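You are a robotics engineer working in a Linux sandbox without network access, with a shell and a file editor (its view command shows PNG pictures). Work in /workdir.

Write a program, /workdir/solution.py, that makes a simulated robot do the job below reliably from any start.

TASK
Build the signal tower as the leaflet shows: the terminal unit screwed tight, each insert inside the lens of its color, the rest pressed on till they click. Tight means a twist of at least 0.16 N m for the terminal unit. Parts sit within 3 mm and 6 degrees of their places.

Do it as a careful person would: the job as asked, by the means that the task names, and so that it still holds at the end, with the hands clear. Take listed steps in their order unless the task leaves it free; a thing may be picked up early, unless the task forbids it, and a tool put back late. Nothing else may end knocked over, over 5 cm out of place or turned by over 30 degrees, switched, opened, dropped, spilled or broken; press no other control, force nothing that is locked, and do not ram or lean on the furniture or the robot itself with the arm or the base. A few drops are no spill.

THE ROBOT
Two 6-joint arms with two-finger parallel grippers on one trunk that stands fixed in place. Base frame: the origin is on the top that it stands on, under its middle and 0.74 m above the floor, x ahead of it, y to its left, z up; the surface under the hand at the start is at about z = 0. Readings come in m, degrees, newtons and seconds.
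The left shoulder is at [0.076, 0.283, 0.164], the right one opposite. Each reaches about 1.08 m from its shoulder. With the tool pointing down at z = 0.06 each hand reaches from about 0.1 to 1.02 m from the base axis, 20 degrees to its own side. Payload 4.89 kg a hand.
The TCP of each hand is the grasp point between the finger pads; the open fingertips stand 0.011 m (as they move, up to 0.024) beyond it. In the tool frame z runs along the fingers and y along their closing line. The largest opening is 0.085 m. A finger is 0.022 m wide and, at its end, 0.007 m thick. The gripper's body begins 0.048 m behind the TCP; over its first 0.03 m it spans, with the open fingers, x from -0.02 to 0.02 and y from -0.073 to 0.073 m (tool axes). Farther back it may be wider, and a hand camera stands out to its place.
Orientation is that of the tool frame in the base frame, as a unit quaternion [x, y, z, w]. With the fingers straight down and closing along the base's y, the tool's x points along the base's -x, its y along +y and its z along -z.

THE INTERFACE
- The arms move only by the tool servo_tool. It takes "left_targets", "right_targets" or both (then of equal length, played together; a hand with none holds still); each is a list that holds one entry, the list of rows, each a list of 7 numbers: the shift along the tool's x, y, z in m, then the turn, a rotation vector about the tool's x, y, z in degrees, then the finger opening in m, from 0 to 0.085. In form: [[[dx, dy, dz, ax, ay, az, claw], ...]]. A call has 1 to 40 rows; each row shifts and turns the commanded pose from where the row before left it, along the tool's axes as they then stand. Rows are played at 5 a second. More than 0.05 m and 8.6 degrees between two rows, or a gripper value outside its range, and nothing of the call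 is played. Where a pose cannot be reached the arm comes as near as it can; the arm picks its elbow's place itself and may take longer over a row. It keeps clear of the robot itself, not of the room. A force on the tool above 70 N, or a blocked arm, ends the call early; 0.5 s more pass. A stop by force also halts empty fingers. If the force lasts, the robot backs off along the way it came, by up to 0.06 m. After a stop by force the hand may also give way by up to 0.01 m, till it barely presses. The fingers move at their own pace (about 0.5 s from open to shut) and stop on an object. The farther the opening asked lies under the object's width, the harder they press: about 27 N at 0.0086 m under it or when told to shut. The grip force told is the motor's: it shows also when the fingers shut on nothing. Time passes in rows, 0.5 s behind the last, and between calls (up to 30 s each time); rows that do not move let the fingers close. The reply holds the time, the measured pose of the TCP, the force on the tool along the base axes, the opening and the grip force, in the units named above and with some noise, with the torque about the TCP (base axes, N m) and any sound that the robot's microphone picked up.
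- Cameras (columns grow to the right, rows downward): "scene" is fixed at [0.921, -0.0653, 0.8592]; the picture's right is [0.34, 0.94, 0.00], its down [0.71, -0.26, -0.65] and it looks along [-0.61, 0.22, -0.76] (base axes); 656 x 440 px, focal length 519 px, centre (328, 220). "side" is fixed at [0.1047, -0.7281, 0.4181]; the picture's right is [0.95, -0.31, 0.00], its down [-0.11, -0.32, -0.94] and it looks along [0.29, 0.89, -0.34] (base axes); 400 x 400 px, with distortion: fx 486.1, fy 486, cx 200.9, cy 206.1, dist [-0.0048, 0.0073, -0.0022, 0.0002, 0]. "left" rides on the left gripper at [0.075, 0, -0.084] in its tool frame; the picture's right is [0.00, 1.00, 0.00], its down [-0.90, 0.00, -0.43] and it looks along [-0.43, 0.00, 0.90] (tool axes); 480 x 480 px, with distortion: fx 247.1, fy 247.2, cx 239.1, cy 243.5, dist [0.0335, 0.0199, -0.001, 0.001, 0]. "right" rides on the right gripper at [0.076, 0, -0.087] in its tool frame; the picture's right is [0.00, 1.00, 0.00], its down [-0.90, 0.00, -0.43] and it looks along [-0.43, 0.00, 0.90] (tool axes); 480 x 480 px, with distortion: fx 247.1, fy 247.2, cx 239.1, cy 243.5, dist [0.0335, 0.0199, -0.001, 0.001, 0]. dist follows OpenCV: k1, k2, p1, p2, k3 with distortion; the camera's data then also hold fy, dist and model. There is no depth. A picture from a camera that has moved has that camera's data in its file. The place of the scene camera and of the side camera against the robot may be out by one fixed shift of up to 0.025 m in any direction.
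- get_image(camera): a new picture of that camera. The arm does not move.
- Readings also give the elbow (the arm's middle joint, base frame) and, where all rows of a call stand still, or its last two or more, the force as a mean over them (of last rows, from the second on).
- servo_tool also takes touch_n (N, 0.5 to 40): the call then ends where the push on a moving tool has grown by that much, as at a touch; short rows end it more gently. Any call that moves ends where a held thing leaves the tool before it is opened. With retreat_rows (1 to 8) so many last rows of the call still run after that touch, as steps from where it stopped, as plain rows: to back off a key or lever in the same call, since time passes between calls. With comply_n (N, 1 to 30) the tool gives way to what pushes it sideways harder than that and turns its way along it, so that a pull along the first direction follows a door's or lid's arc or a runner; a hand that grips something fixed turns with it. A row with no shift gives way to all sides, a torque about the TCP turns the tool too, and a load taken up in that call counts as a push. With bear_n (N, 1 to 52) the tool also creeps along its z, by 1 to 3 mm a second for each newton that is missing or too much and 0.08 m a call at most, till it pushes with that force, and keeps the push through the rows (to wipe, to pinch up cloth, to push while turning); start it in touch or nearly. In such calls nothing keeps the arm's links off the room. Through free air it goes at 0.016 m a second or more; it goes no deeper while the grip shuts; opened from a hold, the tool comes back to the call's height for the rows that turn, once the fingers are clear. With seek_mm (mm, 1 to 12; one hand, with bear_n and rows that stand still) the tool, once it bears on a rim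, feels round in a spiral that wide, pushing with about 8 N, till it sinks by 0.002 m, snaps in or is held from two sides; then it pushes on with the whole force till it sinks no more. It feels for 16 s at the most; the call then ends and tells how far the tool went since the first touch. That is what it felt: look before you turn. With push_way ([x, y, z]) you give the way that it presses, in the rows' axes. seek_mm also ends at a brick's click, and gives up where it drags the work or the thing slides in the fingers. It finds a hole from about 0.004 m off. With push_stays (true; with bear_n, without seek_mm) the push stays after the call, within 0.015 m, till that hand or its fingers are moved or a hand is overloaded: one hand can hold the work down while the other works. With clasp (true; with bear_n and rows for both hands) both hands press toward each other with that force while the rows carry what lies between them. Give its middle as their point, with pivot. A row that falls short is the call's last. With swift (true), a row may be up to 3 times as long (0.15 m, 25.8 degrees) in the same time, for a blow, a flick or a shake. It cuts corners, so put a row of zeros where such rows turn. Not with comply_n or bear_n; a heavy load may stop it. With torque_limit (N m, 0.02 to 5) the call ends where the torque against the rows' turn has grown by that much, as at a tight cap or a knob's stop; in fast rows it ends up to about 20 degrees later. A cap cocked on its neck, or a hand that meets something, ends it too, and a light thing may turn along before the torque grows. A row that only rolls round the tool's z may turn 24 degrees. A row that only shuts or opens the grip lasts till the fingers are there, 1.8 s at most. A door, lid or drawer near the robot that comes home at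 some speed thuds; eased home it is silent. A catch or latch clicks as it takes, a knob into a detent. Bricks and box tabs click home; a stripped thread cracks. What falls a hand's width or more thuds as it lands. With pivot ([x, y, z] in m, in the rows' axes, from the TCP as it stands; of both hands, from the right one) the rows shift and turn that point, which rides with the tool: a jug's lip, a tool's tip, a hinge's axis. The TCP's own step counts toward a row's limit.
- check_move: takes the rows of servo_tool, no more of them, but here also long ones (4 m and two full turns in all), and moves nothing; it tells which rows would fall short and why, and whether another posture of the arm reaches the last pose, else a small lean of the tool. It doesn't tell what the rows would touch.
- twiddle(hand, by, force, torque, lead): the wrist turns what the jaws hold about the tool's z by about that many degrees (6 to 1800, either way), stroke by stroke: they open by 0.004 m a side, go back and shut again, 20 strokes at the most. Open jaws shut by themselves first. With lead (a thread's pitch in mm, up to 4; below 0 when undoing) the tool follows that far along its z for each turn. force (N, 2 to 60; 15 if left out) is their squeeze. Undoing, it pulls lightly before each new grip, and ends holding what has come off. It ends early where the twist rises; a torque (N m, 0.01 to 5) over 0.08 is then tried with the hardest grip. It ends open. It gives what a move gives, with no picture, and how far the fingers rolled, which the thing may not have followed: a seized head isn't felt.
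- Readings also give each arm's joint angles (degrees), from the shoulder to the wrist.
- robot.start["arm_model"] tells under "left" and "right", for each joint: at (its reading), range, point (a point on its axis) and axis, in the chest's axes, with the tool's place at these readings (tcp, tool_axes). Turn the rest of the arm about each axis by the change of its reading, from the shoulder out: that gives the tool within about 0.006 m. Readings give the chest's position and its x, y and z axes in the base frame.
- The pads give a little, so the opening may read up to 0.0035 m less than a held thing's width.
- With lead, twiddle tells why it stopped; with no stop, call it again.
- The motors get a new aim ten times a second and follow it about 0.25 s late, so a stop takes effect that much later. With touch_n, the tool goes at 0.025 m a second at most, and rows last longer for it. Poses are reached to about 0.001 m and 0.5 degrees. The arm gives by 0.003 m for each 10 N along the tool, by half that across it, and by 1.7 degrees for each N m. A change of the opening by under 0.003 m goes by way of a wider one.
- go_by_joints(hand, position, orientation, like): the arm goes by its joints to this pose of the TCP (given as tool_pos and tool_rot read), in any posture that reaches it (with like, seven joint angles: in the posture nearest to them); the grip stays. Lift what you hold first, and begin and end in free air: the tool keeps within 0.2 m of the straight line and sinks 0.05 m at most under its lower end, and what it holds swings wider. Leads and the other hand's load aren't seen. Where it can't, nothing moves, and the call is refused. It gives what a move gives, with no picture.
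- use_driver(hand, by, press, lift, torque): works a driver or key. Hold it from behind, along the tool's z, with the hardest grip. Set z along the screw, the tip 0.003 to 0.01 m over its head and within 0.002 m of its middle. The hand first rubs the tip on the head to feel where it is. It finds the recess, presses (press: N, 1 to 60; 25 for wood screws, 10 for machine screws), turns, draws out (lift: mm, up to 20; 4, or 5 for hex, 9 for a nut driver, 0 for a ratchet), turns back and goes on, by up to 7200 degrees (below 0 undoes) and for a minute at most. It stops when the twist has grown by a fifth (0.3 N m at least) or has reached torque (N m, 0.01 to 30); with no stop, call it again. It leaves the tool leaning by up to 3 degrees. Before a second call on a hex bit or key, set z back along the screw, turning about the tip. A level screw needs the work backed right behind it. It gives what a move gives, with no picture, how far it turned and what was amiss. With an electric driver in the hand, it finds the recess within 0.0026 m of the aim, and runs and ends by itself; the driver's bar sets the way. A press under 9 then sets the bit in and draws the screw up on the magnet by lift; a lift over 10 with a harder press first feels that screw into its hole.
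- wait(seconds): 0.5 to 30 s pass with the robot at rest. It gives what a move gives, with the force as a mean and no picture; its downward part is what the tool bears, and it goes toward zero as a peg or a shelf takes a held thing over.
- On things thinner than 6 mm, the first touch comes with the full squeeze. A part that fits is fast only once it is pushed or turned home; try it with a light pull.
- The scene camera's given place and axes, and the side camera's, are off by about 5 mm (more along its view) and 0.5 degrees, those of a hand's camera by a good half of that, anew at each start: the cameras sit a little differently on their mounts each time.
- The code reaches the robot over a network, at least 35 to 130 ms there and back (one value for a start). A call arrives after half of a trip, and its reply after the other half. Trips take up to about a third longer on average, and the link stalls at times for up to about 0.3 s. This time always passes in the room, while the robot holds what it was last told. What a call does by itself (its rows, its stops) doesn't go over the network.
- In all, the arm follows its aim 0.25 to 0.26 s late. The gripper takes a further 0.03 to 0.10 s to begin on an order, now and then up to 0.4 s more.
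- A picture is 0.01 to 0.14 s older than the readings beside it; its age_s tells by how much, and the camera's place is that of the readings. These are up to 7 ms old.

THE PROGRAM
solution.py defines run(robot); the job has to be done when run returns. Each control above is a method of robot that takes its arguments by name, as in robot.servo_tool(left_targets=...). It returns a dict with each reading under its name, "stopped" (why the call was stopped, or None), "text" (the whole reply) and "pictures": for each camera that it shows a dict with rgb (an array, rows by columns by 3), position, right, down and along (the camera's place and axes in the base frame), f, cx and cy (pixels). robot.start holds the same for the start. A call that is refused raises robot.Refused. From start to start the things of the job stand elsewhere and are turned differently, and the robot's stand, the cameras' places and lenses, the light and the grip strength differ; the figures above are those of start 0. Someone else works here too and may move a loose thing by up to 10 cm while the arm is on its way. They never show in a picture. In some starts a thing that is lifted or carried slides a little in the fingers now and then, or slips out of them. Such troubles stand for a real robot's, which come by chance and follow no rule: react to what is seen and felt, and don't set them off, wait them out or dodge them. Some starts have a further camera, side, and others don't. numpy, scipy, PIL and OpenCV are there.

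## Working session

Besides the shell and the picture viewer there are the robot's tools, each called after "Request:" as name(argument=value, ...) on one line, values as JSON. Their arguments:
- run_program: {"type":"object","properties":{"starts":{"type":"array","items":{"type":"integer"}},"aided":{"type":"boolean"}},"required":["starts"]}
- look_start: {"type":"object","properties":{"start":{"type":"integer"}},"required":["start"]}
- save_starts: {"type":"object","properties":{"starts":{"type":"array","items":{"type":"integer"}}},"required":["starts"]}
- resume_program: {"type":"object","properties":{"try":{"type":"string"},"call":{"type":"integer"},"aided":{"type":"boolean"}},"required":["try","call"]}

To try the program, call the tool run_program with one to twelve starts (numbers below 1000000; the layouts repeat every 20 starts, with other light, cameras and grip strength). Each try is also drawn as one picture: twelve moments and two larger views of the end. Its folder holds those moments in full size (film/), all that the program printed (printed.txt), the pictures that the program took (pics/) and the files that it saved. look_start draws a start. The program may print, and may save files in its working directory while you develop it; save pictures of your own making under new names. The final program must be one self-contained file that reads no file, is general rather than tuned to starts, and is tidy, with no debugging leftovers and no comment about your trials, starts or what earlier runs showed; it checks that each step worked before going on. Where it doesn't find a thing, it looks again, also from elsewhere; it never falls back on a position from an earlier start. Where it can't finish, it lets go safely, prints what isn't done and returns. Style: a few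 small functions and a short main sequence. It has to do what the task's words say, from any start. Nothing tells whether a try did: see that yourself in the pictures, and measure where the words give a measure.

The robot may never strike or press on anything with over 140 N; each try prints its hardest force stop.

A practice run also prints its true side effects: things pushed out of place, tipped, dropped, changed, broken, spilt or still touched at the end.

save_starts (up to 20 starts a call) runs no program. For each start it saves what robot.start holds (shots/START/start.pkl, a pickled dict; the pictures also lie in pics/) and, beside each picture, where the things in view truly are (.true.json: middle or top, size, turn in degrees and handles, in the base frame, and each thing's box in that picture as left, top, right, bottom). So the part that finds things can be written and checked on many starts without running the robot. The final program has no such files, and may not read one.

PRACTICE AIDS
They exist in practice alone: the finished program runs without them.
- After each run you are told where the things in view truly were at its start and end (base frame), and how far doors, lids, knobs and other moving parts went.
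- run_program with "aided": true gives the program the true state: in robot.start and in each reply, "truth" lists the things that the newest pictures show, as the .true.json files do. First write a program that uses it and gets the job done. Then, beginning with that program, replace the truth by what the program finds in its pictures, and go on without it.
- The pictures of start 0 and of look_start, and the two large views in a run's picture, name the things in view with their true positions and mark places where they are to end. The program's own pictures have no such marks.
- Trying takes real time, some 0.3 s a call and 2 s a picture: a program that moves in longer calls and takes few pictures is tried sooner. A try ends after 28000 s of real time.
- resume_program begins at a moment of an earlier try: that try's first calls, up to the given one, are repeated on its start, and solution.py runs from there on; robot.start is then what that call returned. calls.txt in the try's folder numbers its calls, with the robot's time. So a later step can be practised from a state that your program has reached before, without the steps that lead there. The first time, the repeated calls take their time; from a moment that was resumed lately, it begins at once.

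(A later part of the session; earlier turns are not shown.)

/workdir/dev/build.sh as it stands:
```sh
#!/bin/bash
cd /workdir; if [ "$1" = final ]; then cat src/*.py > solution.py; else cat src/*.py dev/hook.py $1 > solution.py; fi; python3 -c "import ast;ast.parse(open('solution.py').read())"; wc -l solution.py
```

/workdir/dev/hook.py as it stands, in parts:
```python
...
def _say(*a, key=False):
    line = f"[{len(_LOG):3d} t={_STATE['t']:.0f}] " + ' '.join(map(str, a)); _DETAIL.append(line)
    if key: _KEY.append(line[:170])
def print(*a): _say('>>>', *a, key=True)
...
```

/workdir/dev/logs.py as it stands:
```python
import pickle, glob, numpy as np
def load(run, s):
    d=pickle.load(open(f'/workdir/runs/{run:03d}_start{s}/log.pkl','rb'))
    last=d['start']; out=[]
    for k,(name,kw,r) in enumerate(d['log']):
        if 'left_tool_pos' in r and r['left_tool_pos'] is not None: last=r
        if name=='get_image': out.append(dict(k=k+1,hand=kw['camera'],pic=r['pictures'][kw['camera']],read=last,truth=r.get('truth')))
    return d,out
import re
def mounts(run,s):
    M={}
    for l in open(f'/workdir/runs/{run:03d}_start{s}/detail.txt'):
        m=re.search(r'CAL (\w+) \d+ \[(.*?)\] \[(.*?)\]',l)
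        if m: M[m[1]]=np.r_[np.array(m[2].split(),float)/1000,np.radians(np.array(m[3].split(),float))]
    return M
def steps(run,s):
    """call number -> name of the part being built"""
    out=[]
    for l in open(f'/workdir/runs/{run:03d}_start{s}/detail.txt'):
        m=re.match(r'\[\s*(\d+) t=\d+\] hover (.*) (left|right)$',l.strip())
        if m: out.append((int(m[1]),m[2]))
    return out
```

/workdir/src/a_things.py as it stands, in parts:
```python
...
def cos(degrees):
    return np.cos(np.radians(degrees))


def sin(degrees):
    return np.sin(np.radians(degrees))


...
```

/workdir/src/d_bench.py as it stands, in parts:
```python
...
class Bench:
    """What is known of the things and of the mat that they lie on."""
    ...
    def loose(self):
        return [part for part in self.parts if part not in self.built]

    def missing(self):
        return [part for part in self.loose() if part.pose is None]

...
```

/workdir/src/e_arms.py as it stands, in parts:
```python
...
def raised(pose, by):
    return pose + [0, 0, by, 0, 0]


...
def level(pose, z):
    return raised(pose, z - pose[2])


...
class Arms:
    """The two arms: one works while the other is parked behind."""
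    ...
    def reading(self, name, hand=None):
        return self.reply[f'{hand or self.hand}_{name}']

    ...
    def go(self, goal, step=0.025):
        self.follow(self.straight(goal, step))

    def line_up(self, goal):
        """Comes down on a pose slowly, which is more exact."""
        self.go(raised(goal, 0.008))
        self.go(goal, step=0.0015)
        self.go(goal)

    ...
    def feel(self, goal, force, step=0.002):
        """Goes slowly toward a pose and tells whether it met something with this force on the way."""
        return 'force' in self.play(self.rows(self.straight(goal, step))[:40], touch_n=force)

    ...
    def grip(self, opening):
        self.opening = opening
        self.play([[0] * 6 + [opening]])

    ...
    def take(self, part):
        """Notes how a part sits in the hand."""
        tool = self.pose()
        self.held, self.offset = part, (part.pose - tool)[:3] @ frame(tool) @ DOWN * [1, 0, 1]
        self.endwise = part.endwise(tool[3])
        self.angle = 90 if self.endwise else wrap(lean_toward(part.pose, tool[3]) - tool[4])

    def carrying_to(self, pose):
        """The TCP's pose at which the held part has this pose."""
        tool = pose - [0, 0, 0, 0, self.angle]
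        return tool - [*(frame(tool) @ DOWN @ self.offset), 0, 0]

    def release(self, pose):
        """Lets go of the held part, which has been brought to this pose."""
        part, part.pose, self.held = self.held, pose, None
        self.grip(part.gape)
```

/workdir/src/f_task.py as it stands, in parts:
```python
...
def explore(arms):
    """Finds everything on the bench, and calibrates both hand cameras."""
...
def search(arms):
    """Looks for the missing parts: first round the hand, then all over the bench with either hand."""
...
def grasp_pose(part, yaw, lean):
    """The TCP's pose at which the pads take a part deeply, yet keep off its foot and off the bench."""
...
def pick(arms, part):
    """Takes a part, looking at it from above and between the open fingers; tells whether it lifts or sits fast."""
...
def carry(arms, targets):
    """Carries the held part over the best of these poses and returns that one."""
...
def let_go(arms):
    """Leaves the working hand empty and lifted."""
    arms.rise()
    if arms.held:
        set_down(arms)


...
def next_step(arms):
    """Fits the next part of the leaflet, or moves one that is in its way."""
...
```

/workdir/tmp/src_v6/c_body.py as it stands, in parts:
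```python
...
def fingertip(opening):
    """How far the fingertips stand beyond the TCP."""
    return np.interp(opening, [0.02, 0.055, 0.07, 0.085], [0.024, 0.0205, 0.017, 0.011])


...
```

Request:
run_program(starts=[200,201,202,203,204,205,206,207,208,209,210,211])

```text
start 200: the program ran to its end; ended at 569 s after 299 calls; force stops 0; side effects: none; picture: runs/035_start200/film.png
truly, at the start (base frame, m): led insert middle [0.435, 0.139, 0.016], turned 86.0 degrees; led insert middle [0.392, 0.283, 0.016], turned -23.0 degrees; led insert middle [0.345, 0.268, 0.016], turned -13.0 degrees; terminal unit middle [0.137, 0.122, 0.022], turned -35.0 degrees; lens module middle [0.434, -0.265, 0.026], turned -169.0 degrees; lens module middle [0.338, -0.165, 0.026], turned 75.0 degrees; lens module middle [0.412, 0.212, 0.026], turned 38.0 degrees; buzzer middle [0.265, 0.322, 0.019], turned -108.0 degrees; top cap middle [0.323, 0.027, 0.01], turned -7.0 degrees; leaflet middle [0.569, 0.498, 0.133], turned -78.0 degrees; lamp stand middle [0.38, 0.44, 0.006], turned -90.0 degrees
truly, at the end (base frame, m): led insert middle [0.31, 0.15, 0.082], turned 96.0 degrees; led insert middle [0.309, 0.15, 0.126], turned -22.0 degrees; led insert middle [0.309, 0.15, 0.17], turned -13.0 degrees; terminal unit middle [0.31, 0.15, 0.052], turned -18.0 degrees; lens module middle [0.31, 0.15, 0.092], turned -123.0 degrees; lens module middle [0.31, 0.15, 0.136], turned 104.0 degrees; lens module middle [0.31, 0.15, 0.18], turned 40.0 degrees; buzzer middle [0.31, 0.15, 0.217], turned -123.0 degrees; top cap middle [0.31, 0.15, 0.238], turned 9.0 degrees
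The signal tower is built.

start 201: the program ran to its end; ended at 633 s after 333 calls; force stops 0; side effects: none; picture: runs/035_start201/film.png
truly, at the start (base frame, m): led insert middle [0.257, 0.269, 0.016], turned -162.0 degrees; led insert middle [0.019, 0.251, 0.016], turned 77.0 degrees; terminal unit middle [0.307, 0.091, 0.022], turned 112.0 degrees; lens module middle [0.174, -0.097, 0.026], turned -168.0 degrees; lens module middle [0.307, -0.17, 0.026], turned -4.0 degrees; lens module middle [0.216, -0.406, 0.026], turned 8.0 degrees; buzzer middle [0.138, 0.154, 0.019], turned -29.0 degrees; top cap middle [0.496, -0.172, 0.01], turned -175.0 degrees; leaflet middle [0.478, 0.32, 0.133], turned -90.0 degrees; lamp stand middle [0.33, 0.29, 0.006], turned -90.0 degrees
truly, at the end (base frame, m): led insert middle [0.261, 0.0, 0.126], turned -177.0 degrees; led insert middle [0.26, -0.001, 0.17], turned 55.0 degrees; terminal unit middle [0.26, 0.0, 0.052], turned 116.0 degrees; lens module middle [0.26, 0.0, 0.092], turned -168.0 degrees; lens module middle [0.26, 0.0, 0.136], turned 26.0 degrees; lens module middle [0.26, 0.0, 0.18], turned 114.0 degrees; buzzer middle [0.26, 0.0, 0.217], turned -34.0 degrees; top cap middle [0.26, 0.0, 0.238], turned -177.0 degrees; leaflet middle [0.478, 0.32, 0.133], turned -90.0 degrees; lamp stand middle [0.33, 0.29, 0.006], turned -90.0 degrees
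the red insert is not between the fingers; trying again
the red insert is not as it was; trying again
The signal tower is built.

start 202: the program ran to its end; ended at 659 s after 324 calls; force stops 0; side effects: none; picture: runs/035_start202/film.png
truly, at the start (base frame, m): led insert middle [0.412, 0.259, 0.016], turned 92.0 degrees; led insert middle [0.229, 0.345, 0.016], turned -141.0 degrees; led insert middle [0.248, 0.048, 0.016], turned -134.0 degrees; terminal unit middle [0.389, -0.01, 0.022], turned 57.0 degrees; lens module middle [0.399, -0.314, 0.026], turned -89.0 degrees; lens module middle [0.158, -0.124, 0.026], turned -55.0 degrees; lens module middle [0.163, -0.229, 0.026], turned 68.0 degrees; buzzer middle [0.067, 0.225, 0.019], turned 80.0 degrees; top cap middle [0.316, -0.269, 0.01], turned -89.0 degrees; leaflet middle [0.582, 0.124, 0.133], turned -96.0 degrees; lamp stand middle [0.33, 0.24, 0.006], turned -90.0 degrees
truly, at the end (base frame, m): led insert middle [0.26, -0.05, 0.082], turned 77.0 degrees; led insert middle [0.26, -0.05, 0.126], turned -170.0 degrees; led insert middle [0.26, -0.05, 0.17], turned -150.0 degrees; terminal unit middle [0.26, -0.05, 0.052], turned 29.0 degrees; lens module middle [0.26, -0.05, 0.092], turned -44.0 degrees; lens module middle [0.26, -0.05, 0.136], turned -55.0 degrees; lens module middle [0.26, -0.05, 0.18], turned 84.0 degrees; buzzer middle [0.26, -0.05, 0.217], turned 50.0 degrees; top cap middle [0.26, -0.05, 0.238], turned -43.0 degrees
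The signal tower is built.

start 203: the program ran to its end; ended at 582 s after 316 calls; force stops 0; side effects: none; picture: runs/035_start203/film.png
truly, at the start (base frame, m): led insert middle [0.324, 0.145, 0.016], turned -176.0 degrees; led insert middle [0.226, -0.024, 0.016], turned 20.0 degrees; led insert middle [0.435, -0.024, 0.016], turned 9.0 degrees; terminal unit middle [0.352, -0.152, 0.022], turned -8.0 degrees; lens module middle [0.476, -0.188, 0.026], turned 46.0 degrees; lens module middle [0.439, -0.395, 0.026], turned -172.0 degrees; lens module middle [0.364, 0.076, 0.026], turned 2.0 degrees; buzzer middle [0.181, 0.233, 0.019], turned 32.0 degrees; top cap middle [0.074, -0.194, 0.01], turned -178.0 degrees; leaflet middle [0.609, 0.286, 0.133], turned -92.0 degrees; lamp stand middle [0.38, 0.24, 0.006], turned -90.0 degrees
truly, at the end (base frame, m): led insert middle [0.31, -0.05, 0.082], turned 169.0 degrees; led insert middle [0.31, -0.05, 0.126], turned 4.0 degrees; led insert middle [0.31, -0.05, 0.17], turned 9.0 degrees; terminal unit middle [0.31, -0.05, 0.052], turned 22.0 degrees; lens module middle [0.31, -0.05, 0.092], turned 77.0 degrees; lens module middle [0.31, -0.05, 0.136], turned -112.0 degrees; lens module middle [0.31, -0.05, 0.18], turned 2.0 degrees; buzzer middle [0.31, -0.05, 0.217], turned 2.0 degrees; top cap middle [0.311, -0.051, 0.238], turned 167.0 degrees
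The signal tower is built.

start 204: the program ran to its end; ended at 621 s after 326 calls; force stops 0; side effects: none; picture: runs/035_start204/film.png
truly, at the start (base frame, m): led insert middle [0.236, 0.052, 0.016], turned -176.0 degrees; led insert middle [0.431, 0.243, 0.016], turned 96.0 degrees; led insert middle [0.253, 0.226, 0.016], turned 95.0 degrees; terminal unit middle [0.35, 0.072, 0.022], turned -14.0 degrees; lens module middle [0.3, -0.3, 0.026], turned -170.0 degrees; lens module middle [0.187, -0.099, 0.026], turned 38.0 degrees; lens module middle [0.366, -0.185, 0.026], turned 2.0 degrees; buzzer middle [0.15, 0.144, 0.019], turned -89.0 degrees; top cap middle [0.466, -0.225, 0.01], turned 113.0 degrees; leaflet middle [0.584, 0.199, 0.133], turned -86.0 degrees; lamp stand middle [0.38, 0.24, 0.006], turned -90.0 degrees
truly, at the end (base frame, m): led insert middle [0.31, -0.05, 0.082], turned 169.0 degrees; led insert middle [0.31, -0.051, 0.126], turned 81.0 degrees; led insert middle [0.31, -0.05, 0.17], turned 65.0 degrees; terminal unit middle [0.31, -0.05, 0.052], turned -56.0 degrees; lens module middle [0.31, -0.05, 0.092], turned -126.0 degrees; lens module middle [0.31, -0.05, 0.136], turned 37.0 degrees; lens module middle [0.31, -0.05, 0.18], turned 21.0 degrees; buzzer middle [0.31, -0.05, 0.217], turned -88.0 degrees; top cap middle [0.31, -0.05, 0.238], turned 114.0 degrees; lamp stand middle [0.38, 0.24, 0.006], turned -90.0 degrees; leaflet middle [0.584, 0.199, 0.133], turned -86.0 degrees
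the red lens does not go into its place; trying again
The signal tower is built.

start 205: the program ran to its end; ended at 695 s after 352 calls; force stops 0; side effects: none; picture: runs/035_start205/film.png
truly, at the start (base frame, m): led insert middle [0.229, 0.103, 0.016], turned 45.0 degrees; led insert middle [0.191, 0.339, 0.016], turned -136.0 degrees; led insert middle [0.224, 0.419, 0.016], turned 34.0 degrees; terminal unit middle [0.154, 0.215, 0.022], turned -113.0 degrees; lens module middle [0.356, -0.31, 0.026], turned -148.0 degrees; lens module middle [0.057, -0.097, 0.026], turned 153.0 degrees; lens module middle [0.284, -0.146, 0.026], turned -70.0 degrees; buzzer middle [0.111, 0.032, 0.019], turned 76.0 degrees; top cap middle [0.136, -0.31, 0.01], turned -107.0 degrees; leaflet middle [0.539, 0.169, 0.133], turned -81.0 degrees; lamp stand middle [0.28, 0.29, 0.006], turned -90.0 degrees
truly, at the end (base frame, m): led insert middle [0.209, 0.0, 0.082], turned 45.0 degrees; led insert middle [0.209, 0.0, 0.126], turned 163.0 degrees; led insert middle [0.209, 0.0, 0.17], turned -42.0 degrees; terminal unit middle [0.21, 0.0, 0.052], turned -97.0 degrees; lens module middle [0.21, 0.0, 0.092], turned -85.0 degrees; lens module middle [0.21, 0.0, 0.136], turned 137.0 degrees; lens module middle [0.21, 0.0, 0.18], turned -64.0 degrees; buzzer middle [0.21, 0.0, 0.217], turned 91.0 degrees; top cap middle [0.21, 0.0, 0.238], turned -45.0 degrees
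the green lens slipped out of the fingers; trying again
the red lens is not as it was; trying again
the red lens is not as it was; trying again
the right arm fell short; trying again
the top cap is not between the fingers; trying again
The signal tower is built.

start 206: the program ran to its end; ended at 571 s after 301 calls; force stops 0; side effects: none; picture: runs/035_start206/film.png
truly, at the start (base frame, m): led insert middle [0.088, 0.197, 0.016], turned 100.0 degrees; led insert middle [0.195, 0.13, 0.016], turned -62.0 degrees; led insert middle [0.366, 0.07, 0.016], turned -111.0 degrees; terminal unit middle [0.269, -0.051, 0.022], turned -93.0 degrees; lens module middle [0.168, -0.016, 0.026], turned 72.0 degrees; lens module middle [0.347, -0.2, 0.026], turned 43.0 degrees; lens module middle [0.427, -0.033, 0.026], turned 166.0 degrees; buzzer middle [0.253, 0.263, 0.019], turned 109.0 degrees; top cap middle [0.167, -0.111, 0.01], turned 71.0 degrees; leaflet middle [0.571, 0.334, 0.133], turned -74.0 degrees; lamp stand middle [0.33, 0.34, 0.006], turned -90.0 degrees
truly, at the end (base frame, m): led insert middle [0.261, 0.05, 0.082], turned 69.0 degrees; led insert middle [0.26, 0.05, 0.126], turned -77.0 degrees; led insert middle [0.26, 0.049, 0.17], turned -111.0 degrees; terminal unit middle [0.26, 0.05, 0.052], turned -46.0 degrees; lens module middle [0.26, 0.05, 0.092], turned 72.0 degrees; lens module middle [0.26, 0.05, 0.136], turned 74.0 degrees; lens module middle [0.26, 0.05, 0.18], turned -179.0 degrees; buzzer middle [0.26, 0.05, 0.217], turned 94.0 degrees; top cap middle [0.26, 0.05, 0.238], turned 75.0 degrees
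The signal tower is built.

start 207: the program ran to its end; ended at 619 s after 333 calls; force stops 0; side effects: none; picture: runs/035_start207/film.png
truly, at the start (base frame, m): led insert middle [0.264, 0.149, 0.016], turned 69.0 degrees; led insert middle [0.179, 0.335, 0.016], turned 35.0 degrees; led insert middle [0.31, 0.181, 0.016], turned 137.0 degrees; terminal unit middle [0.437, 0.007, 0.022], turned 88.0 degrees; lens module middle [0.358, -0.147, 0.026], turned -42.0 degrees; lens module middle [0.164, -0.026, 0.026], turned 62.0 degrees; lens module middle [0.277, -0.311, 0.026], turned 37.0 degrees; buzzer middle [0.466, 0.133, 0.019], turned -106.0 degrees; top cap middle [0.461, -0.073, 0.01], turned -114.0 degrees; leaflet middle [0.66, 0.309, 0.133], turned -93.0 degrees; lamp stand middle [0.38, 0.34, 0.006], turned -90.0 degrees
truly, at the end (base frame, m): led insert middle [0.31, 0.05, 0.082], turned 55.0 degrees; led insert middle [0.31, 0.049, 0.126], turned -25.0 degrees; led insert middle [0.31, 0.05, 0.17], turned 121.0 degrees; terminal unit middle [0.31, 0.05, 0.052], turned 119.0 degrees; lens module middle [0.31, 0.05, 0.092], turned -17.0 degrees; lens module middle [0.31, 0.05, 0.136], turned 78.0 degrees; lens module middle [0.31, 0.05, 0.18], turned 68.0 degrees; buzzer middle [0.31, 0.05, 0.217], turned -119.0 degrees; top cap middle [0.31, 0.05, 0.238], turned -101.0 degrees
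the buzzer is not as it was; trying again
the buzzer slipped out of the fingers; trying again
The signal tower is built.

start 208: the program ran to its end; ended at 609 s after 308 calls; force stops 0; side effects: none; picture: runs/035_start208/film.png
truly, at the start (base frame, m): led insert middle [0.025, 0.269, 0.016], turned -28.0 degrees; led insert middle [0.172, 0.145, 0.016], turned 29.0 degrees; led insert middle [0.328, 0.082, 0.016], turned -131.0 degrees; terminal unit middle [0.104, -0.101, 0.022], turned -38.0 degrees; lens module middle [0.125, -0.247, 0.026], turned 65.0 degrees; lens module middle [0.449, -0.236, 0.026], turned -11.0 degrees; lens module middle [0.272, -0.138, 0.026], turned 36.0 degrees; buzzer middle [0.316, 0.459, 0.019], turned 132.0 degrees; top cap middle [0.346, -0.43, 0.01], turned 150.0 degrees; leaflet middle [0.552, 0.304, 0.133], turned -80.0 degrees; lamp stand middle [0.33, 0.29, 0.006], turned -90.0 degrees
truly, at the end (base frame, m): led insert middle [0.26, 0.0, 0.082], turned -58.0 degrees; led insert middle [0.26, 0.0, 0.126], turned 29.0 degrees; led insert middle [0.26, 0.0, 0.17], turned -145.0 degrees; terminal unit middle [0.26, 0.0, 0.052], turned -7.0 degrees; lens module middle [0.26, 0.0, 0.092], turned 95.0 degrees; lens module middle [0.26, 0.0, 0.136], turned -11.0 degrees; lens module middle [0.26, 0.0, 0.18], turned 51.0 degrees; buzzer middle [0.26, 0.0, 0.217], turned 116.0 degrees; top cap middle [0.26, 0.0, 0.24], turned -136.0 degrees
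The signal tower is built.

start 209: the program ran to its end; ended at 563 s after 301 calls; force stops 0; side effects: none; picture: runs/035_start209/film.png
truly, at the start (base frame, m): led insert middle [0.307, 0.036, 0.01], turned 10.0 degrees; led insert middle [0.381, 0.2, 0.016], turned 155.0 degrees; led insert middle [0.45, 0.083, 0.016], turned 90.0 degrees; terminal unit middle [0.241, -0.109, 0.022], turned -51.0 degrees; lens module middle [0.299, 0.221, 0.026], turned 6.0 degrees; lens module middle [0.381, -0.065, 0.026], turned -77.0 degrees; lens module middle [0.501, -0.095, 0.026], turned -21.0 degrees; buzzer middle [0.511, 0.139, 0.019], turned 101.0 degrees; top cap middle [0.369, -0.24, 0.01], turned 157.0 degrees; leaflet middle [0.565, 0.412, 0.133], turned -89.0 degrees; lamp stand middle [0.33, 0.39, 0.006], turned -90.0 degrees
truly, at the end (base frame, m): led insert middle [0.261, 0.1, 0.082], turned -3.0 degrees; led insert middle [0.259, 0.1, 0.126], turned 155.0 degrees; led insert middle [0.26, 0.1, 0.17], turned 106.0 degrees; terminal unit middle [0.26, 0.1, 0.052], turned -4.0 degrees; lens module middle [0.26, 0.1, 0.092], turned 4.0 degrees; lens module middle [0.26, 0.1, 0.136], turned -46.0 degrees; lens module middle [0.26, 0.1, 0.18], turned 10.0 degrees; buzzer middle [0.26, 0.1, 0.217], turned 116.0 degrees; top cap middle [0.26, 0.1, 0.238], turned -158.0 degrees
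The signal tower is built.

start 210: the program ran to its end; ended at 564 s after 301 calls; force stops 0; side effects: none; picture: runs/035_start210/film.png
truly, at the start (base frame, m): led insert middle [0.334, -0.008, 0.016], turned 79.0 degrees; led insert middle [0.291, 0.091, 0.016], turned 95.0 degrees; led insert middle [0.461, 0.142, 0.016], turned 0.0 degrees; terminal unit middle [0.141, 0.283, 0.022], turned -176.0 degrees; lens module middle [0.266, -0.202, 0.026], turned -165.0 degrees; lens module middle [0.361, -0.208, 0.026], turned 91.0 degrees; lens module middle [0.355, 0.107, 0.026], turned -80.0 degrees; buzzer middle [0.109, -0.019, 0.019], turned -117.0 degrees; top cap middle [0.362, -0.094, 0.01], turned 165.0 degrees; leaflet middle [0.626, 0.151, 0.133], turned -87.0 degrees; lamp stand middle [0.33, 0.29, 0.006], turned -90.0 degrees
truly, at the end (base frame, m): led insert middle [0.26, 0.0, 0.082], turned 80.0 degrees; led insert middle [0.26, 0.0, 0.126], turned 95.0 degrees; led insert middle [0.26, 0.0, 0.17], turned 1.0 degrees; terminal unit middle [0.26, 0.0, 0.052], turned 157.0 degrees; lens module middle [0.26, 0.0, 0.092], turned -137.0 degrees; lens module middle [0.26, 0.0, 0.136], turned 122.0 degrees; lens module middle [0.26, 0.0, 0.18], turned -79.0 degrees; buzzer middle [0.26, 0.0, 0.217], turned -133.0 degrees; top cap middle [0.26, 0.0, 0.238], turned -180.0 degrees
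The signal tower is built.

start 211: the program ran to its end; ended at 604 s after 309 calls; force stops 0; side effects: none; picture: runs/035_start211/film.png
truly, at the start (base frame, m): led insert middle [0.382, -0.04, 0.016], turned -87.0 degrees; led insert middle [0.403, 0.213, 0.016], turned -25.0 degrees; led insert middle [0.366, 0.045, 0.016], turned -165.0 degrees; terminal unit middle [0.307, 0.112, 0.022], turned 178.0 degrees; lens module middle [0.334, -0.11, 0.026], turned -150.0 degrees; lens module middle [0.264, -0.436, 0.026], turned 179.0 degrees; lens module middle [0.262, -0.304, 0.026], turned -73.0 degrees; buzzer middle [0.235, 0.317, 0.019], turned -145.0 degrees; top cap middle [0.531, -0.199, 0.01], turned 114.0 degrees; leaflet middle [0.595, 0.191, 0.133], turned -92.0 degrees; lamp stand middle [0.33, 0.29, 0.006], turned -90.0 degrees
truly, at the end (base frame, m): led insert middle [0.26, 0.0, 0.082], turned -72.0 degrees; led insert middle [0.26, 0.0, 0.126], turned -25.0 degrees; led insert middle [0.26, -0.001, 0.17], turned -164.0 degrees; terminal unit middle [0.26, 0.0, 0.052], turned -177.0 degrees; lens module middle [0.26, 0.0, 0.092], turned -135.0 degrees; lens module middle [0.26, 0.0, 0.136], turned -92.0 degrees; lens module middle [0.26, 0.0, 0.18], turned -57.0 degrees; buzzer middle [0.26, 0.0, 0.217], turned 155.0 degrees; top cap middle [0.26, 0.0, 0.238], turned 145.0 degrees
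The signal tower is built.
```

```bash
cd /workdir; ls runs/035_start208 runs/035_start208/film; tail -25 runs/035_start208/calls.txt | cut -c1-220; ls runs/035_start208/pics | tail -6
```

```text
runs/035_start208:
calls.txt
film
film.png
pics
printed.txt
solution.py

runs/035_start208/film:
00_0s.png
01_23s.png
02_48s.png
03_75s.png
04_97s.png
05_157s.png
06_246s.png
07_308s.png
08_365s.png
09_428s.png
10_536s.png
11_609s.png
284 569.8 s servo_tool
285 570.6 s servo_tool
286 573.5 s servo_tool
287 574.5 s servo_tool
288 574.6 s get_image
289 576.5 s servo_tool
290 578.4 s servo_tool
291 579.7 s servo_tool
292 580.0 s check_move
293 584.0 s servo_tool
294 585.0 s servo_tool
295 588.0 s servo_tool
296 594.4 s servo_tool
297 595.4 s servo_tool
298 596.4 s servo_tool
299 597.7 s servo_tool
300 599.5 s servo_tool
301 600.2 s servo_tool
302 603.4 s servo_tool
303 604.2 s servo_tool
304 605.2 s servo_tool
305 605.2 s get_image
306 606.2 s servo_tool
307 606.4 s check_move
308 609.1 s servo_tool
318_right.json
318_right.png
323_right.json
323_right.png
341_right.json
341_right.png
```

View /workdir/runs/035_start208/film.png

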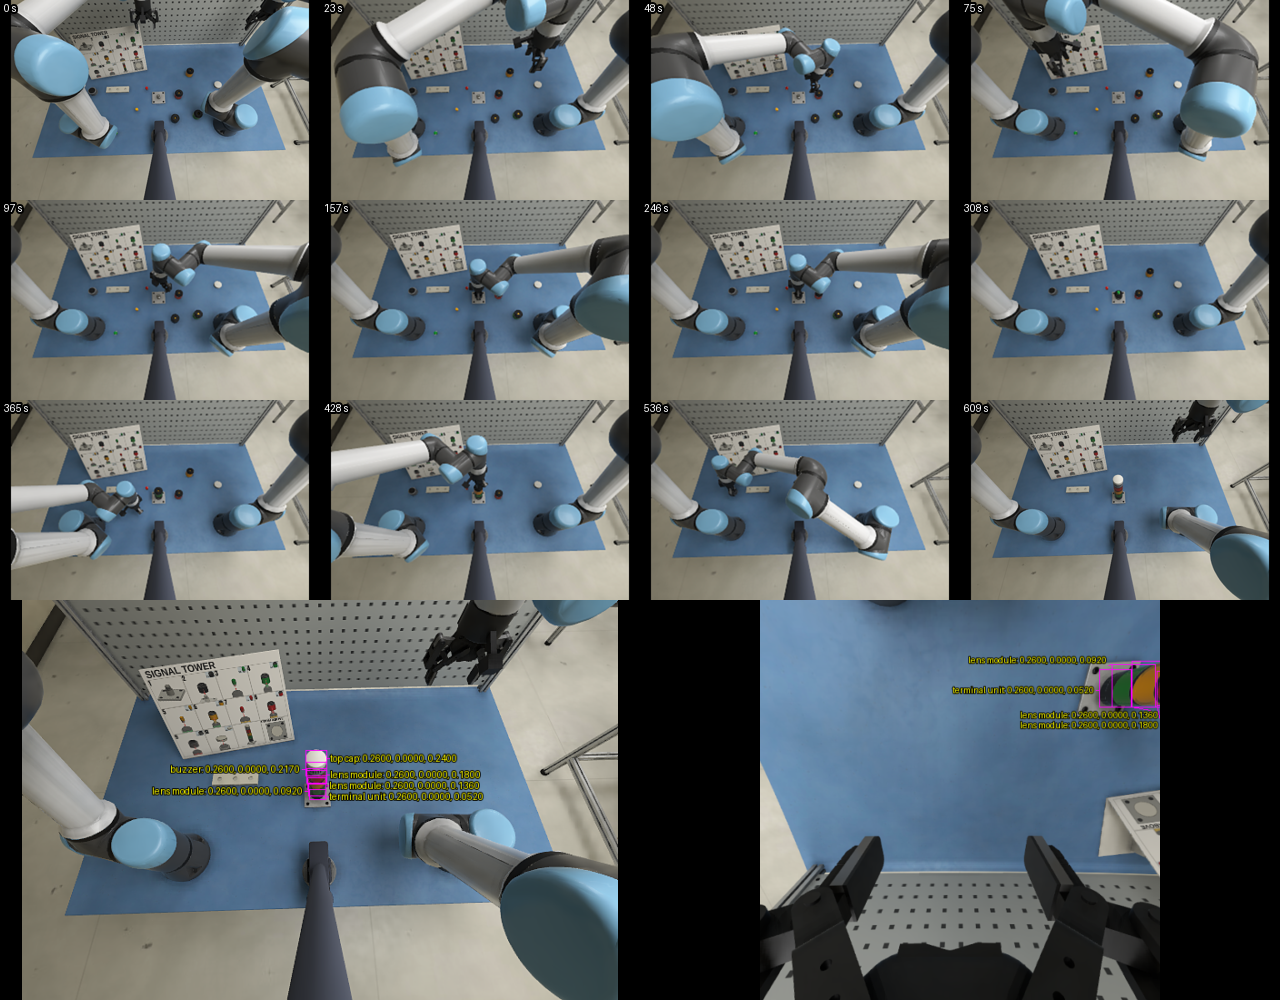

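```bash
cd /workdir; cat dev/verify.py; cat > tmp/q1.py <<'EOF'
import glob, re, collections, pickle, os, numpy as np
# heights of cap at end in all logged runs, with last sounds
out=collections.Counter()
for f in sorted(glob.glob('runs/0[12]*_start*/detail.txt')+glob.glob('runs/03*_start*/detail.txt')):
    L=[l for l in open(f) if 'STACK top cap' in l]
    if L:
        m=re.search(r'\((-?[\d.]+),(-?[\d.]+),(\d+)\|(\d+)\)',L[-1]); out[m[3]]+=1
        if m[3]!='238': print(f,L[-1][:150])
print(out)
EOF
python3 tmp/q1.py
```

```text
import sys; sys.path.insert(0,'/workdir/dev')
from logs import *; from tower import axis_of
# last true place of each tower level over the whole log
WANT=[('terminal unit',.052),('led insert',.082),('lens module',.092),('led insert',.126),('lens module',.136),('led insert',.170),('lens module',.180),('buzzer',.217),('top cap',.238)]
for f in sorted(glob.glob(f'/workdir/runs/{int(sys.argv[1]):03d}_start*')):
    s=int(f.split('start')[-1]); d,P=load(int(sys.argv[1]),s); a=axis_of(d); out=[]
    for name,z in WANT:
        seen=[(k,t) for k,(n,kw,r) in enumerate(d['log']) for t in r.get('truth') or [] if t['name']==name and abs(t['centre'][2]-z)<0.006 and np.hypot(*(t['centre'][:2]-a))<0.02]
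        if not seen: out.append(f'{name} MISSING'); continue
        k,t=seen[-1]; e=np.linalg.norm(t['centre']-np.r_[a,z])*1000
        out.append(f"{e:.0f}/{t['tilt']}"+('' if k>len(d['log'])-4 else f'@{k}')+(' BAD' if e>2.5 or t['tilt']>4 else ''))
    print(s,len(d['log']),' '.join(out))
runs/021_start17/detail.txt [476 t=777] STACK top cap seen [1.1 0.8] q 0.95 (1.0,1.2,239|1) [0, 1, 1, 1, 1, 1]

Counter({'238': 52, '239': 1})
```

View /workdir/runs/035_start208/pics/341_right.png

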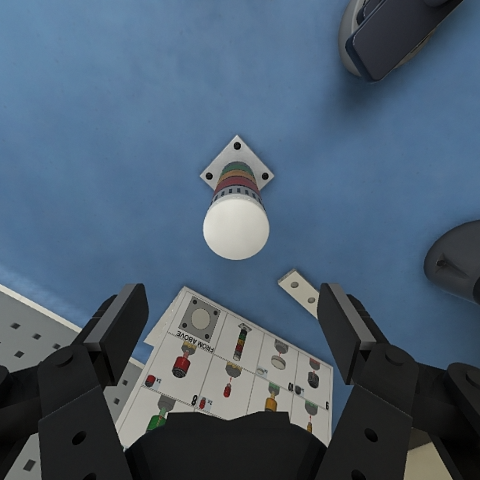

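```bash
cd /workdir; cp solution.py tmp/final_v1.py; cat > solution.py <<'EOF'
import numpy as np
def run(robot):
    r = robot.start
    print(r['text'][:900])
    for cam in ('scene', 'right'):
        r = robot.get_image(camera=cam)
        print([(t['name'], np.round(t['centre'], 4).tolist(), t['tilt']) for t in r.get('truth', []) if t['centre'][2] > 0.2])
EOF
```

```text
(no output)
```

Request:
resume_program(try="035_start208", call=302, aided=true)

```text
start 208: the program ran to its end; ended at 602 s after 2 calls; force stops 0; side effects: none; picture: runs/036_start208/film.png
truly, at the start (base frame, m): led insert middle [0.025, 0.269, 0.016], turned -28.0 degrees; led insert middle [0.172, 0.145, 0.016], turned 29.0 degrees; led insert middle [0.328, 0.082, 0.016], turned -131.0 degrees; terminal unit middle [0.104, -0.101, 0.022], turned -38.0 degrees; lens module middle [0.125, -0.247, 0.026], turned 65.0 degrees; lens module middle [0.449, -0.236, 0.026], turned -11.0 degrees; lens module middle [0.272, -0.138, 0.026], turned 36.0 degrees; buzzer middle [0.316, 0.459, 0.019], turned 132.0 degrees; top cap middle [0.346, -0.43, 0.01], turned 150.0 degrees; leaflet middle [0.552, 0.304, 0.133], turned -80.0 degrees; lamp stand middle [0.33, 0.29, 0.006], turned -90.0 degrees
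truly, at the end (base frame, m): led insert middle [0.26, -0.001, 0.082], turned -57.0 degrees; led insert middle [0.26, 0.0, 0.126], turned 30.0 degrees; led insert middle [0.398, 0.406, 0.01], turned 20.0 degrees; terminal unit middle [0.26, 0.0, 0.052], turned -8.0 degrees; lens module middle [0.26, 0.0, 0.092], turned 95.0 degrees; lens module middle [0.26, 0.0, 0.136], turned -11.0 degrees; lens module middle [0.385, 0.218, 0.026], turned 60.0 degrees; buzzer middle [0.287, 0.071, 0.019], turned 159.0 degrees; top cap middle [0.483, 0.049, 0.01], turned 35.0 degrees; lamp stand middle [0.33, 0.29, 0.006], turned -90.0 degrees; leaflet middle [0.552, 0.304, 0.133], turned -80.0 degrees
t: 601.4
left_tool_pos: [-0.2537, 0.6375, 0.3813]
left_tool_rot: [0.953, -0.301, 0.001, 0.001]
left_ft_force: [0.1, -0.7, 1.1]
left_wrist_torque: [0.01, -0.03, 0.0]
left_width: 0.085
left_finger_force: 0.0
left_joint angles: [-165.7, -17.8, 0.0, 99.7, 81.8, 90.1, -20.8]
left_elbow: [0.1852, 0.3926, 0.5688]
right_tool_pos: [0.2659, 0.0036, 0.2377]
right_tool_rot: [-0.371, 0.929, 0.001, -0.007]
right_ft_force: [-0.2, -0.6, -0.1]
right_wrist_torque: [-0.01, -0.02, 0.0]
right_width: 0.0
right_finger_force: 17.3
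right_joint angles: [47.3, -3.1, 0.0, 109.0, 105.2, 89.5, 3.7]
right_elbow: [0.041, -0.4295, 0.5864]
right joints allow a turn about the tool's z of: [170.0, -170.0]
chest position: [-0.0, 0.0002, 0.164]
chest axes: [[1.0, 0.0, 0.0], [0.0, 1.0, 0.0], [0.0, 0.0, 1.0]]
head pan, tilt: [-1.3, 67.5]
[]
[]
```

```bash
cd /workdir; cat dev/logs.py | head -30; cat > tmp/q2.py <<'EOF'
import glob, pickle, numpy as np, sys, collections
C=collections.Counter()
for f in sorted(glob.glob('runs/029_start*/log.pkl')+glob.glob('runs/03[34]_start*/log.pkl')+glob.glob('runs/022_start*/log.pkl')):
    d=pickle.load(open(f,'rb')); seq=[]; 
    for k,(n,kw,r) in enumerate(d['log']):
        if n!='servo_tool': continue
        ts=[t for t in r.get('truth') or [] if t['name']=='top cap']
        if ts and 0.23<ts[0]['centre'][2]<0.246:
            h='left' if 'left_targets' in kw else 'right'
            s=f"{ts[0]['centre'][2]*1000:.1f}"+(f"[{r['heard']}]" if r.get('heard') else '')+(f"(T{kw['touch_n']} tcp{r[h+'_tool_pos'][2]*1000:.1f} F{r[h+'_ft_force'][2]})" if 'touch_n' in kw else '')
            if not seq or s!=seq[-1]: seq.append(s)
    print(f.split('/')[1],' '.join(seq))
EOF
python3 tmp/q2.py
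```

```text
import pickle, glob, numpy as np
def load(run, s):
    d=pickle.load(open(f'/workdir/runs/{run:03d}_start{s}/log.pkl','rb'))
    last=d['start']; out=[]
    for k,(name,kw,r) in enumerate(d['log']):
        if 'left_tool_pos' in r and r['left_tool_pos'] is not None: last=r
        if name=='get_image': out.append(dict(k=k+1,hand=kw['camera'],pic=r['pictures'][kw['camera']],read=last,truth=r.get('truth')))
    return d,out
import re
def mounts(run,s):
    M={}
    for l in open(f'/workdir/runs/{run:03d}_start{s}/detail.txt'):
        m=re.search(r'CAL (\w+) \d+ \[(.*?)\] \[(.*?)\]',l)
        if m: M[m[1]]=np.r_[np.array(m[2].split(),float)/1000,np.radians(np.array(m[3].split(),float))]
    return M
def steps(run,s):
    """call number -> name of the part being built"""
    out=[]
    for l in open(f'/workdir/runs/{run:03d}_start{s}/detail.txt'):
        m=re.match(r'\[\s*(\d+) t=\d+\] hover (.*) (left|right)$',l.strip())
        if m: out.append((int(m[1]),m[2]))
    return out
022_start1 
022_start11 245.0(T20 tcp258.4 F2.6) 245.0 245.0(T20 tcp258.1 F2.2) 245.0
022_start13 
022_start16 240.0 240.0(T5 tcp254.1 F-0.6) 240.0 239.0[snap, pop](T20 tcp253.0 F1.0) 239.0 239.0(T20 tcp272.4 F2.2) 239.0 238.0 238.0(T20 tcp272.0 F1.6) 238.0 238.0(T5 tcp248.6 F0.2) 238.0 238.0(T20 tcp253.0 F14.9) 238.0 239.0 238.0(T20 tcp272.0 F2.0) 238.0 238.0(T5 tcp255.0 F-0.1) 238.0 238.0(T20 tcp250.1 F15.5) 238.0 240.0 238.0(T20 tcp271.7 F0.7) 238.0 238.0(T5 tcp249.5 F-0.2) 238.0 238.0(T20 tcp251.6 F11.9) 238.0 239.0 238.0(T20 tcp271.9 F3.3) 238.0 238.0(T5 tcp253.1 F-0.9) 238.0
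022_start2 
022_start3 238.0[snap](T20 tcp251.6 F13.5) 238.0 238.0(T20 tcp272.2 F1.5) 238.0
022_start6 
022_start7 
029_start110 240.0(T3 tcp254.3 F1.3) 240.0 238.0[snap](T20 tcp272.2 F1.6) 238.0
029_start111 242.0(T3 tcp255.8 F0.2) 240.0 238.0[snap](T20 tcp272.0 F1.3) 238.0
029_start112 240.0(T3 tcp256.6 F1.3) 240.0 238.0[snap](T20 tcp272.1 F1.0) 238.0
029_start113 240.0(T3 tcp253.3 F-0.2) 240.0 238.0[snap](T20 tcp272.2 F2.4) 238.0
029_start114 240.0(T3 tcp253.6 F1.0) 240.0 238.0[snap](T20 tcp272.0 F1.8) 238.0
029_start115 240.0(T3 tcp253.3 F0.7) 240.0 238.0[snap](T20 tcp272.0 F1.2) 238.0
029_start116 242.0(T3 tcp259.2 F-0.3) 240.0 238.0[snap](T20 tcp272.1 F1.8) 238.0
029_start117 240.0(T3 tcp253.0 F-0.1) 240.0 238.0[snap](T20 tcp272.1 F1.4) 238.0
029_start118 240.0(T3 tcp253.0 F0.5) 240.0 238.0[snap](T20 tcp272.2 F1.4) 238.0
029_start119 240.0(T3 tcp253.7 F0.2) 240.0 238.0[snap](T20 tcp272.2 F1.1) 238.0
029_start125 240.0(T3 tcp253.4 F0.6) 240.0 238.0[snap](T20 tcp272.0 F0.5) 238.0
029_start127 240.0(T3 tcp253.1 F0.4) 240.0 238.0[snap](T20 tcp272.1 F2.2) 238.0
033_start11 240.0(T3 tcp254.1 F1.2) 240.0 238.0[snap](T20 tcp272.0 F0.8) 238.0
033_start14 
033_start17 
033_start4 240.0(T3 tcp253.7 F0.1) 240.0 238.0[snap](T20 tcp272.0 F1.9) 238.0
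033_start6 239.0(T3 tcp253.2 F0.6) 240.0 238.0[snap](T20 tcp272.0 F3.6) 238.0
033_start9 242.0(T3 tcp256.1 F0.5) 240.0 238.0[snap](T20 tcp272.1 F1.9) 238.0
034_start14 
034_start17 242.0(T3 tcp256.0 F-0.1) 240.0 238.0[snap](T20 tcp272.1 F2.2) 238.0 238.0(T20 tcp272.0 F1.6) 238.0
034_start34 243.0(T3 tcp256.0 F0.7) 240.0 238.0[snap](T20 tcp272.1 F0.8) 238.0
034_start37 240.0(T3 tcp253.8 F1.2) 240.0 238.0[snap](T20 tcp271.9 F1.9) 238.0
```

```bash
cd /workdir; for s in 200 202 203 206 208 209 210 211; do python3 - $s <<'EOF'
import sys
L=[l.split() for l in open(f'/workdir/runs/035_start{sys.argv[1]}/calls.txt')]
L=[l for l in L if l[0].isdigit()]
t=[float(l[1]) for l in L]
print(sys.argv[1],' '.join(f"{L[k][3][0]}{t[k]-t[k-1]:.1f}" for k in range(len(L)-36,len(L))))
EOF
done; python3 - <<'EOF'
import glob, pickle, collections
C=collections.Counter()
for f in sorted(glob.glob('/workdir/runs/0[23]*_start*/log.pkl')):
    d=pickle.load(open(f,'rb'))
    for n,kw,r in d['log']:
        if r.get('heard'): C[n,r['heard']]+=1
print(C)
EOF
```

```text
200 s1.2 s1.2 s1.6 s0.9 s3.6 s0.8 s1.2 g0.1 c1.1 s3.2 g0.1 s1.4 s0.8 s3.0 s0.8 g0.1 s1.9 s1.9 s1.2 c0.2 s3.0 s1.0 s3.0 s6.1 s1.0 s1.0 s1.4 s1.8 s0.8 s3.8 s0.8 s1.1 g0.1 s1.0 c0.2 s3.8
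202 s1.2 s1.3 s1.7 s0.8 s3.8 s0.8 s1.2 g0.1 c1.0 s3.8 g0.2 s1.2 s0.9 s3.0 s0.8 g0.1 s1.7 s2.0 s1.4 c0.3 s2.7 s1.1 s3.0 s5.5 s1.0 s1.3 s1.3 s1.9 s0.8 s3.7 s0.8 s1.0 g0.1 s1.0 c0.2 s2.5
203 s1.2 s1.2 s1.6 s0.8 s3.3 s0.9 s1.2 g0.0 c1.2 s2.7 g0.1 s1.2 s0.8 s2.9 s0.8 g0.1 s1.6 s1.9 s1.2 c0.3 s2.7 s1.0 s2.8 s6.4 s0.9 s1.0 s1.2 s1.5 s0.8 s3.5 s0.8 s1.0 g0.0 s1.0 c0.1 s2.8
206 s1.2 s1.4 s1.8 s0.8 s3.7 s0.8 s1.2 g0.1 c1.0 s2.4 g0.1 s1.3 s1.1 s3.0 s0.8 g0.1 s1.7 s2.1 s1.2 c0.3 s3.4 s1.1 s3.0 s5.5 s1.1 s1.2 s1.3 s1.6 s0.9 s3.6 s0.8 s1.0 g0.1 s1.0 c0.2 s3.2
208 s1.2 s1.2 s1.8 s0.8 s3.6 s0.8 s1.1 g0.1 c0.8 s4.0 g0.1 s1.2 s0.8 s2.9 s1.0 g0.1 s1.9 s1.9 s1.3 c0.3 s4.0 s1.0 s3.0 s6.4 s1.0 s1.0 s1.3 s1.8 s0.7 s3.2 s0.8 s1.0 g0.0 s1.0 c0.2 s2.7
209 s1.2 s1.2 s1.8 s0.8 s3.6 s0.8 s1.2 g0.1 c0.9 s3.4 g0.1 s1.3 s0.8 s3.0 s0.8 g0.1 s1.7 s2.0 s1.2 c0.3 s3.2 s1.0 s3.3 s5.8 s1.0 s1.0 s1.3 s1.6 s0.8 s3.8 s0.8 s1.0 g0.1 s1.0 c0.2 s3.4
210 s1.1 s1.2 s1.8 s0.7 s3.7 s0.7 s1.2 g0.0 c0.9 s4.8 g0.0 s1.3 s0.7 s3.0 s0.8 g0.0 s1.6 s1.8 s1.2 c0.2 s3.0 s0.9 s3.0 s6.1 s1.0 s1.0 s0.7 s1.8 s0.7 s3.8 s0.7 s1.0 g0.1 s0.9 c0.1 s2.9
211 s3.5 s0.7 s1.3 g0.0 c1.1 s8.6 s1.3 c0.3 s8.6 s0.9 g0.0 s1.3 s0.8 s2.9 s0.8 g0.0 s1.7 s1.7 s1.2 c0.3 s2.9 s1.0 s2.9 s5.5 s1.0 s1.0 s1.2 s1.8 s0.7 s3.5 s0.8 s1.0 g0.0 s0.9 c0.2 s2.8
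Counter({('servo_tool', 'snap'): 459, ('servo_tool', 'pop'): 118, ('servo_tool', 'thud'): 25, ('servo_tool', 'thud, thud'): 2, ('servo_tool', 'snap, pop'): 1, ('servo_tool', 'thud, thud, thud, thud'): 1})
```

```bash
cd /workdir; cat dev/exp11.py; cat > tmp/q3.py <<'EOF'
import glob, pickle, numpy as np, sys, collections
R=collections.defaultdict(list); D=[]
for f in sorted(glob.glob('runs/029_start*/log.pkl')+glob.glob('runs/03[34]_start*/log.pkl')):
    d=pickle.load(open(f,'rb')); last=0
    for k,(n,kw,r) in enumerate(d['log']):
        t=r.get('t'); 
        if n=='servo_tool' and kw.get('touch_n') in (20,7):
            h='left' if 'left_targets' in kw else 'right'
            if r[h+'_width']<0.005: z=r[h+'_tool_pos'][2]*1000; R[kw['touch_n'],round(z/6)].append((z,r[h+'_ft_force'][2],t-last))
        if n=='servo_tool' and kw.get('touch_n')==3:
            h='left' if 'left_targets' in kw else 'right'
            if 0.25<r[h+'_tool_pos'][2]<0.262 and len(kw[h+'_targets'][0])>25: D.append((round(t-last,1),r[h+'_tool_pos'][2],len(kw[h+'_targets'][0]),bool(r['stopped'])))
        if t is not None: last=t
for k in sorted(R):
    a=np.array(R[k]); print(k,len(a),'z',a[:,0].min().round(1),a[:,0].mean().round(1),a[:,0].max().round(1),'F',a[:,1].min(),a[:,1].max(),'dur',a[:,2].min().round(1),a[:,2].max().round(1))
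print(sorted(D))
EOF
python3 tmp/q3.py
```

```text
def _experiment(robot):
    bench = Bench(); arms = Arms(robot, bench); explore(arms)
    rng = np.random.default_rng(int(_time.time()*1000) % 100000)
    LEVEL = 6
    for n in range(30):
        try:
            if len(bench.built) == LEVEL:
                part = bench.loose()[0]
                if bench.missing(): search(arms)
                pick(arms, part); break
            next_step(arms)
        except Trouble as t: _say(t); let_go(arms)
    seat = bench.seat(part)
    pose = arms.carrying_to(carry(arms, [seat + [0, 0, 0, yaw, 0] for yaw in range(0, 360, 15)]))
    def state():
        ins = [t for t in _STATE['truth'] if t['name'] == 'led insert' and abs(t['centre'][2] - seat[2] + 0.01) < 0.02 and np.hypot(*(t['centre'][:2] - seat[:2])) < 0.02]
        ins = ins[0] if ins else dict(yaw=0, tilt=-1)
        lens = min([t for t in _STATE['truth'] if t['name'] == 'lens module'], key=lambda t: np.linalg.norm(t['centre'] - seat[:3] - [0, 0, 0.01]))
        return ins['yaw'], ins['tilt'], np.round((lens['centre'] - seat[:3]) * 1000, 1), lens['tilt']
    out = []
    arms.go(raised(pose, 0.045)); arms.go(raised(pose, 0.024), step=0.004)
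    for n in range(25):
        a, r = rng.uniform(0, 360), rng.uniform(0, 0.0025)
        s0 = state()
        p = arms.pose() - [*(s0[2] / 1000), 0, 0] + [r * cos(a), r * sin(a), 0, 0, 0]
        p[3:] = pose[3:]
        arms.feel(raised(p, 0.0095), 3, step=0.001); s1 = state()
        arms.sounds = ''
        arms.release(raised(seat, 0.004)); s2 = state()
        over = press_top(arms, part); s3 = state(); snds = arms.sounds
        out.append((s0, s1, s2, s3, over, snds))
        _pickle.dump(out, open('exp.pkl', 'wb'))
        if s3[1] > 8: break
        g = grasp_pose(part, pose[3], 0) + [*(s3[2][:2] / 1000), 0, 0, 0]
        arms.line_up(g); arms.grip(0.0); arms.take(part)
        arms.go(raised(arms.pose(), 0.024), step=0.003)
        lower = [t for t in _STATE['truth'] if t['name'] == 'lens module' and np.hypot(*(t['centre'][:2] - seat[:2])) < 0.02]
        if sum(t['centre'][2] > seat[2] - 0.03 for t in lower) != 1 or state()[2][2] < 15 or state()[3] > 5: _say('pull failed', key=True); break
    _say(len(out), key=True)
(7, 16) 21 z 96.8 97.0 97.2 F -0.4 1.4 dur 2.7 3.2
(7, 20) 20 z 120.8 120.9 121.1 F -0.6 1.6 dur 2.8 3.2
(7, 27) 9 z 164.8 164.9 164.9 F 0.0 1.6 dur 2.7 3.2
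(7, 28) 10 z 165.0 165.1 165.3 F 0.1 1.7 dur 2.8 3.2
(7, 35) 19 z 208.7 209.0 209.2 F 0.0 1.6 dur 2.8 3.2
(20, 23) 4 z 140.9 140.9 140.9 F 1.3 2.1 dur 3.4 3.7
(20, 24) 16 z 141.0 141.2 141.5 F 0.5 2.3 dur 3.3 3.8
(20, 31) 19 z 184.9 185.1 185.5 F -0.1 2.3 dur 3.4 3.8
(20, 38) 20 z 228.9 229.1 229.5 F 0.3 1.8 dur 3.4 3.9
(20, 43) 19 z 258.9 259.1 259.3 F 0.3 3.0 dur 3.5 3.8
(20, 45) 20 z 271.9 272.1 272.2 F 0.5 3.6 dur 3.5 3.8
[(5.5, 0.2558, 30, True), (5.5, 0.2561, 31, True), (5.6, 0.256, 32, True), (5.7, 0.256, 32, True), (5.7, 0.2566, 32, True), (5.8, 0.2536, 30, True), (5.8, 0.2538, 31, True), (5.8, 0.2543, 29, True), (5.9, 0.253, 31, True), (5.9, 0.2592, 31, True), (6.0, 0.2532, 30, True), (6.0, 0.2533, 31, True), (6.0, 0.2533, 31, True), (6.1, 0.2537, 31, True), (6.1, 0.2537, 31, True), (6.1, 0.2541, 30, True), (6.3, 0.253, 32, True), (6.3, 0.2531, 32, True), (6.3, 0.2534, 31, True)]
```

```bash
cd /workdir; cat > dev/exp13.py <<'EOF'

def _experiment(robot):
    bench = Bench(); arms = Arms(robot, bench); explore(arms)
    rng = np.random.default_rng(int(_time.time()*1000) % 100000)
    LEVEL = 8
    for n in range(40):
        try:
            if len(bench.built) == LEVEL:
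                part = bench.loose()[0]
                if bench.missing(): search(arms)
                pick(arms, part); break
            next_step(arms)
        except Trouble as t: _say(t); let_go(arms)
    seat = bench.seat(part); rest = raised(seat, part.entry)
    pose = arms.carrying_to(carry(arms, [rest + [0, 0, 0, yaw, 0] for yaw in range(0, 360, 15)]))
    def state():
        out = [arms.reply['t'], arms.reply.get('heard'), arms.reading('tool_pos')[2], arms.reading('ft_force')]
        for name in ('top cap', 'buzzer'):
            t = [t for t in _STATE['truth'] if t['name'] == name][0]
            out += [np.round((t['centre'] - seat[:3]) * 1000, 1), t['tilt']]
        return out
    out = []
    arms.go(raised(pose, 0.045))
    try:
      for n in range(45):
        a, r = rng.uniform(0, 360), rng.uniform(0, 0.002)
        pose = arms.carrying_to(rest + [r * cos(a), r * sin(a), 0, pose[3], 0])
        arms.feel(raised(pose, 0.022), 3, step=0.004); S = [state()]
        arms.sounds = ''
        arms.feel(raised(pose, -0.008), 3, step=0.001); S.append(state())
        arms.release(rest); S.append(state())
        top = np.array([*seat[:2], seat[2] + part.height / 2 + fingertip(0), arms.pose()[3], 0])
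        arms.go(level(arms.pose(), top[2] + 0.03))
        arms.opening = 0.0
        arms.line_up(raised(top, 0.018)); S.append(state())
        arms.feel(raised(top, -0.012), 20); S.append(state())
        over = arms.pose()[2] - top[2]
        arms.go(raised(top, 0.02)); S.append(state())
        out.append((S, over, arms.sounds, r))
        _pickle.dump(out, open('exp.pkl', 'wb'))
        if S[-1][4][2] > 0.5 or 'snap' not in arms.sounds: _say('ODD', n, round(over * 1000, 1), arms.sounds, S[-1][4:], key=True)
        if S[-1][5] > 8: break
        arms.grip(part.gape)
        part.pose = seat + [*(S[-1][4][:2] / 1000), 0, 0, 0]
        g = grasp_pose(part, pose[3], 0) + [0, 0, rng.uniform(0, 0.002), 0, 0]
        arms.line_up(g); arms.grip(0.0); arms.take(part)
        arms.go(raised(arms.pose(), 0.028), step=0.004)
        s = state()
        if s[6][2] > -20 or s[4][2] < 15 or s[5] > 5: _say('pull failed', s[4:], key=True); break
    except Trouble as t: _say(t, key=True)
    _say(len(out), key=True)
EOF
sed -i 's/if not _os.environ.get(.NOLOG.): /if "NOLOG" not in globals(): /' dev/hook.py; echo "NOLOG = 1" >> dev/exp13.py; dev/build.sh dev/exp13.py
```

```text
1286 solution.py
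```

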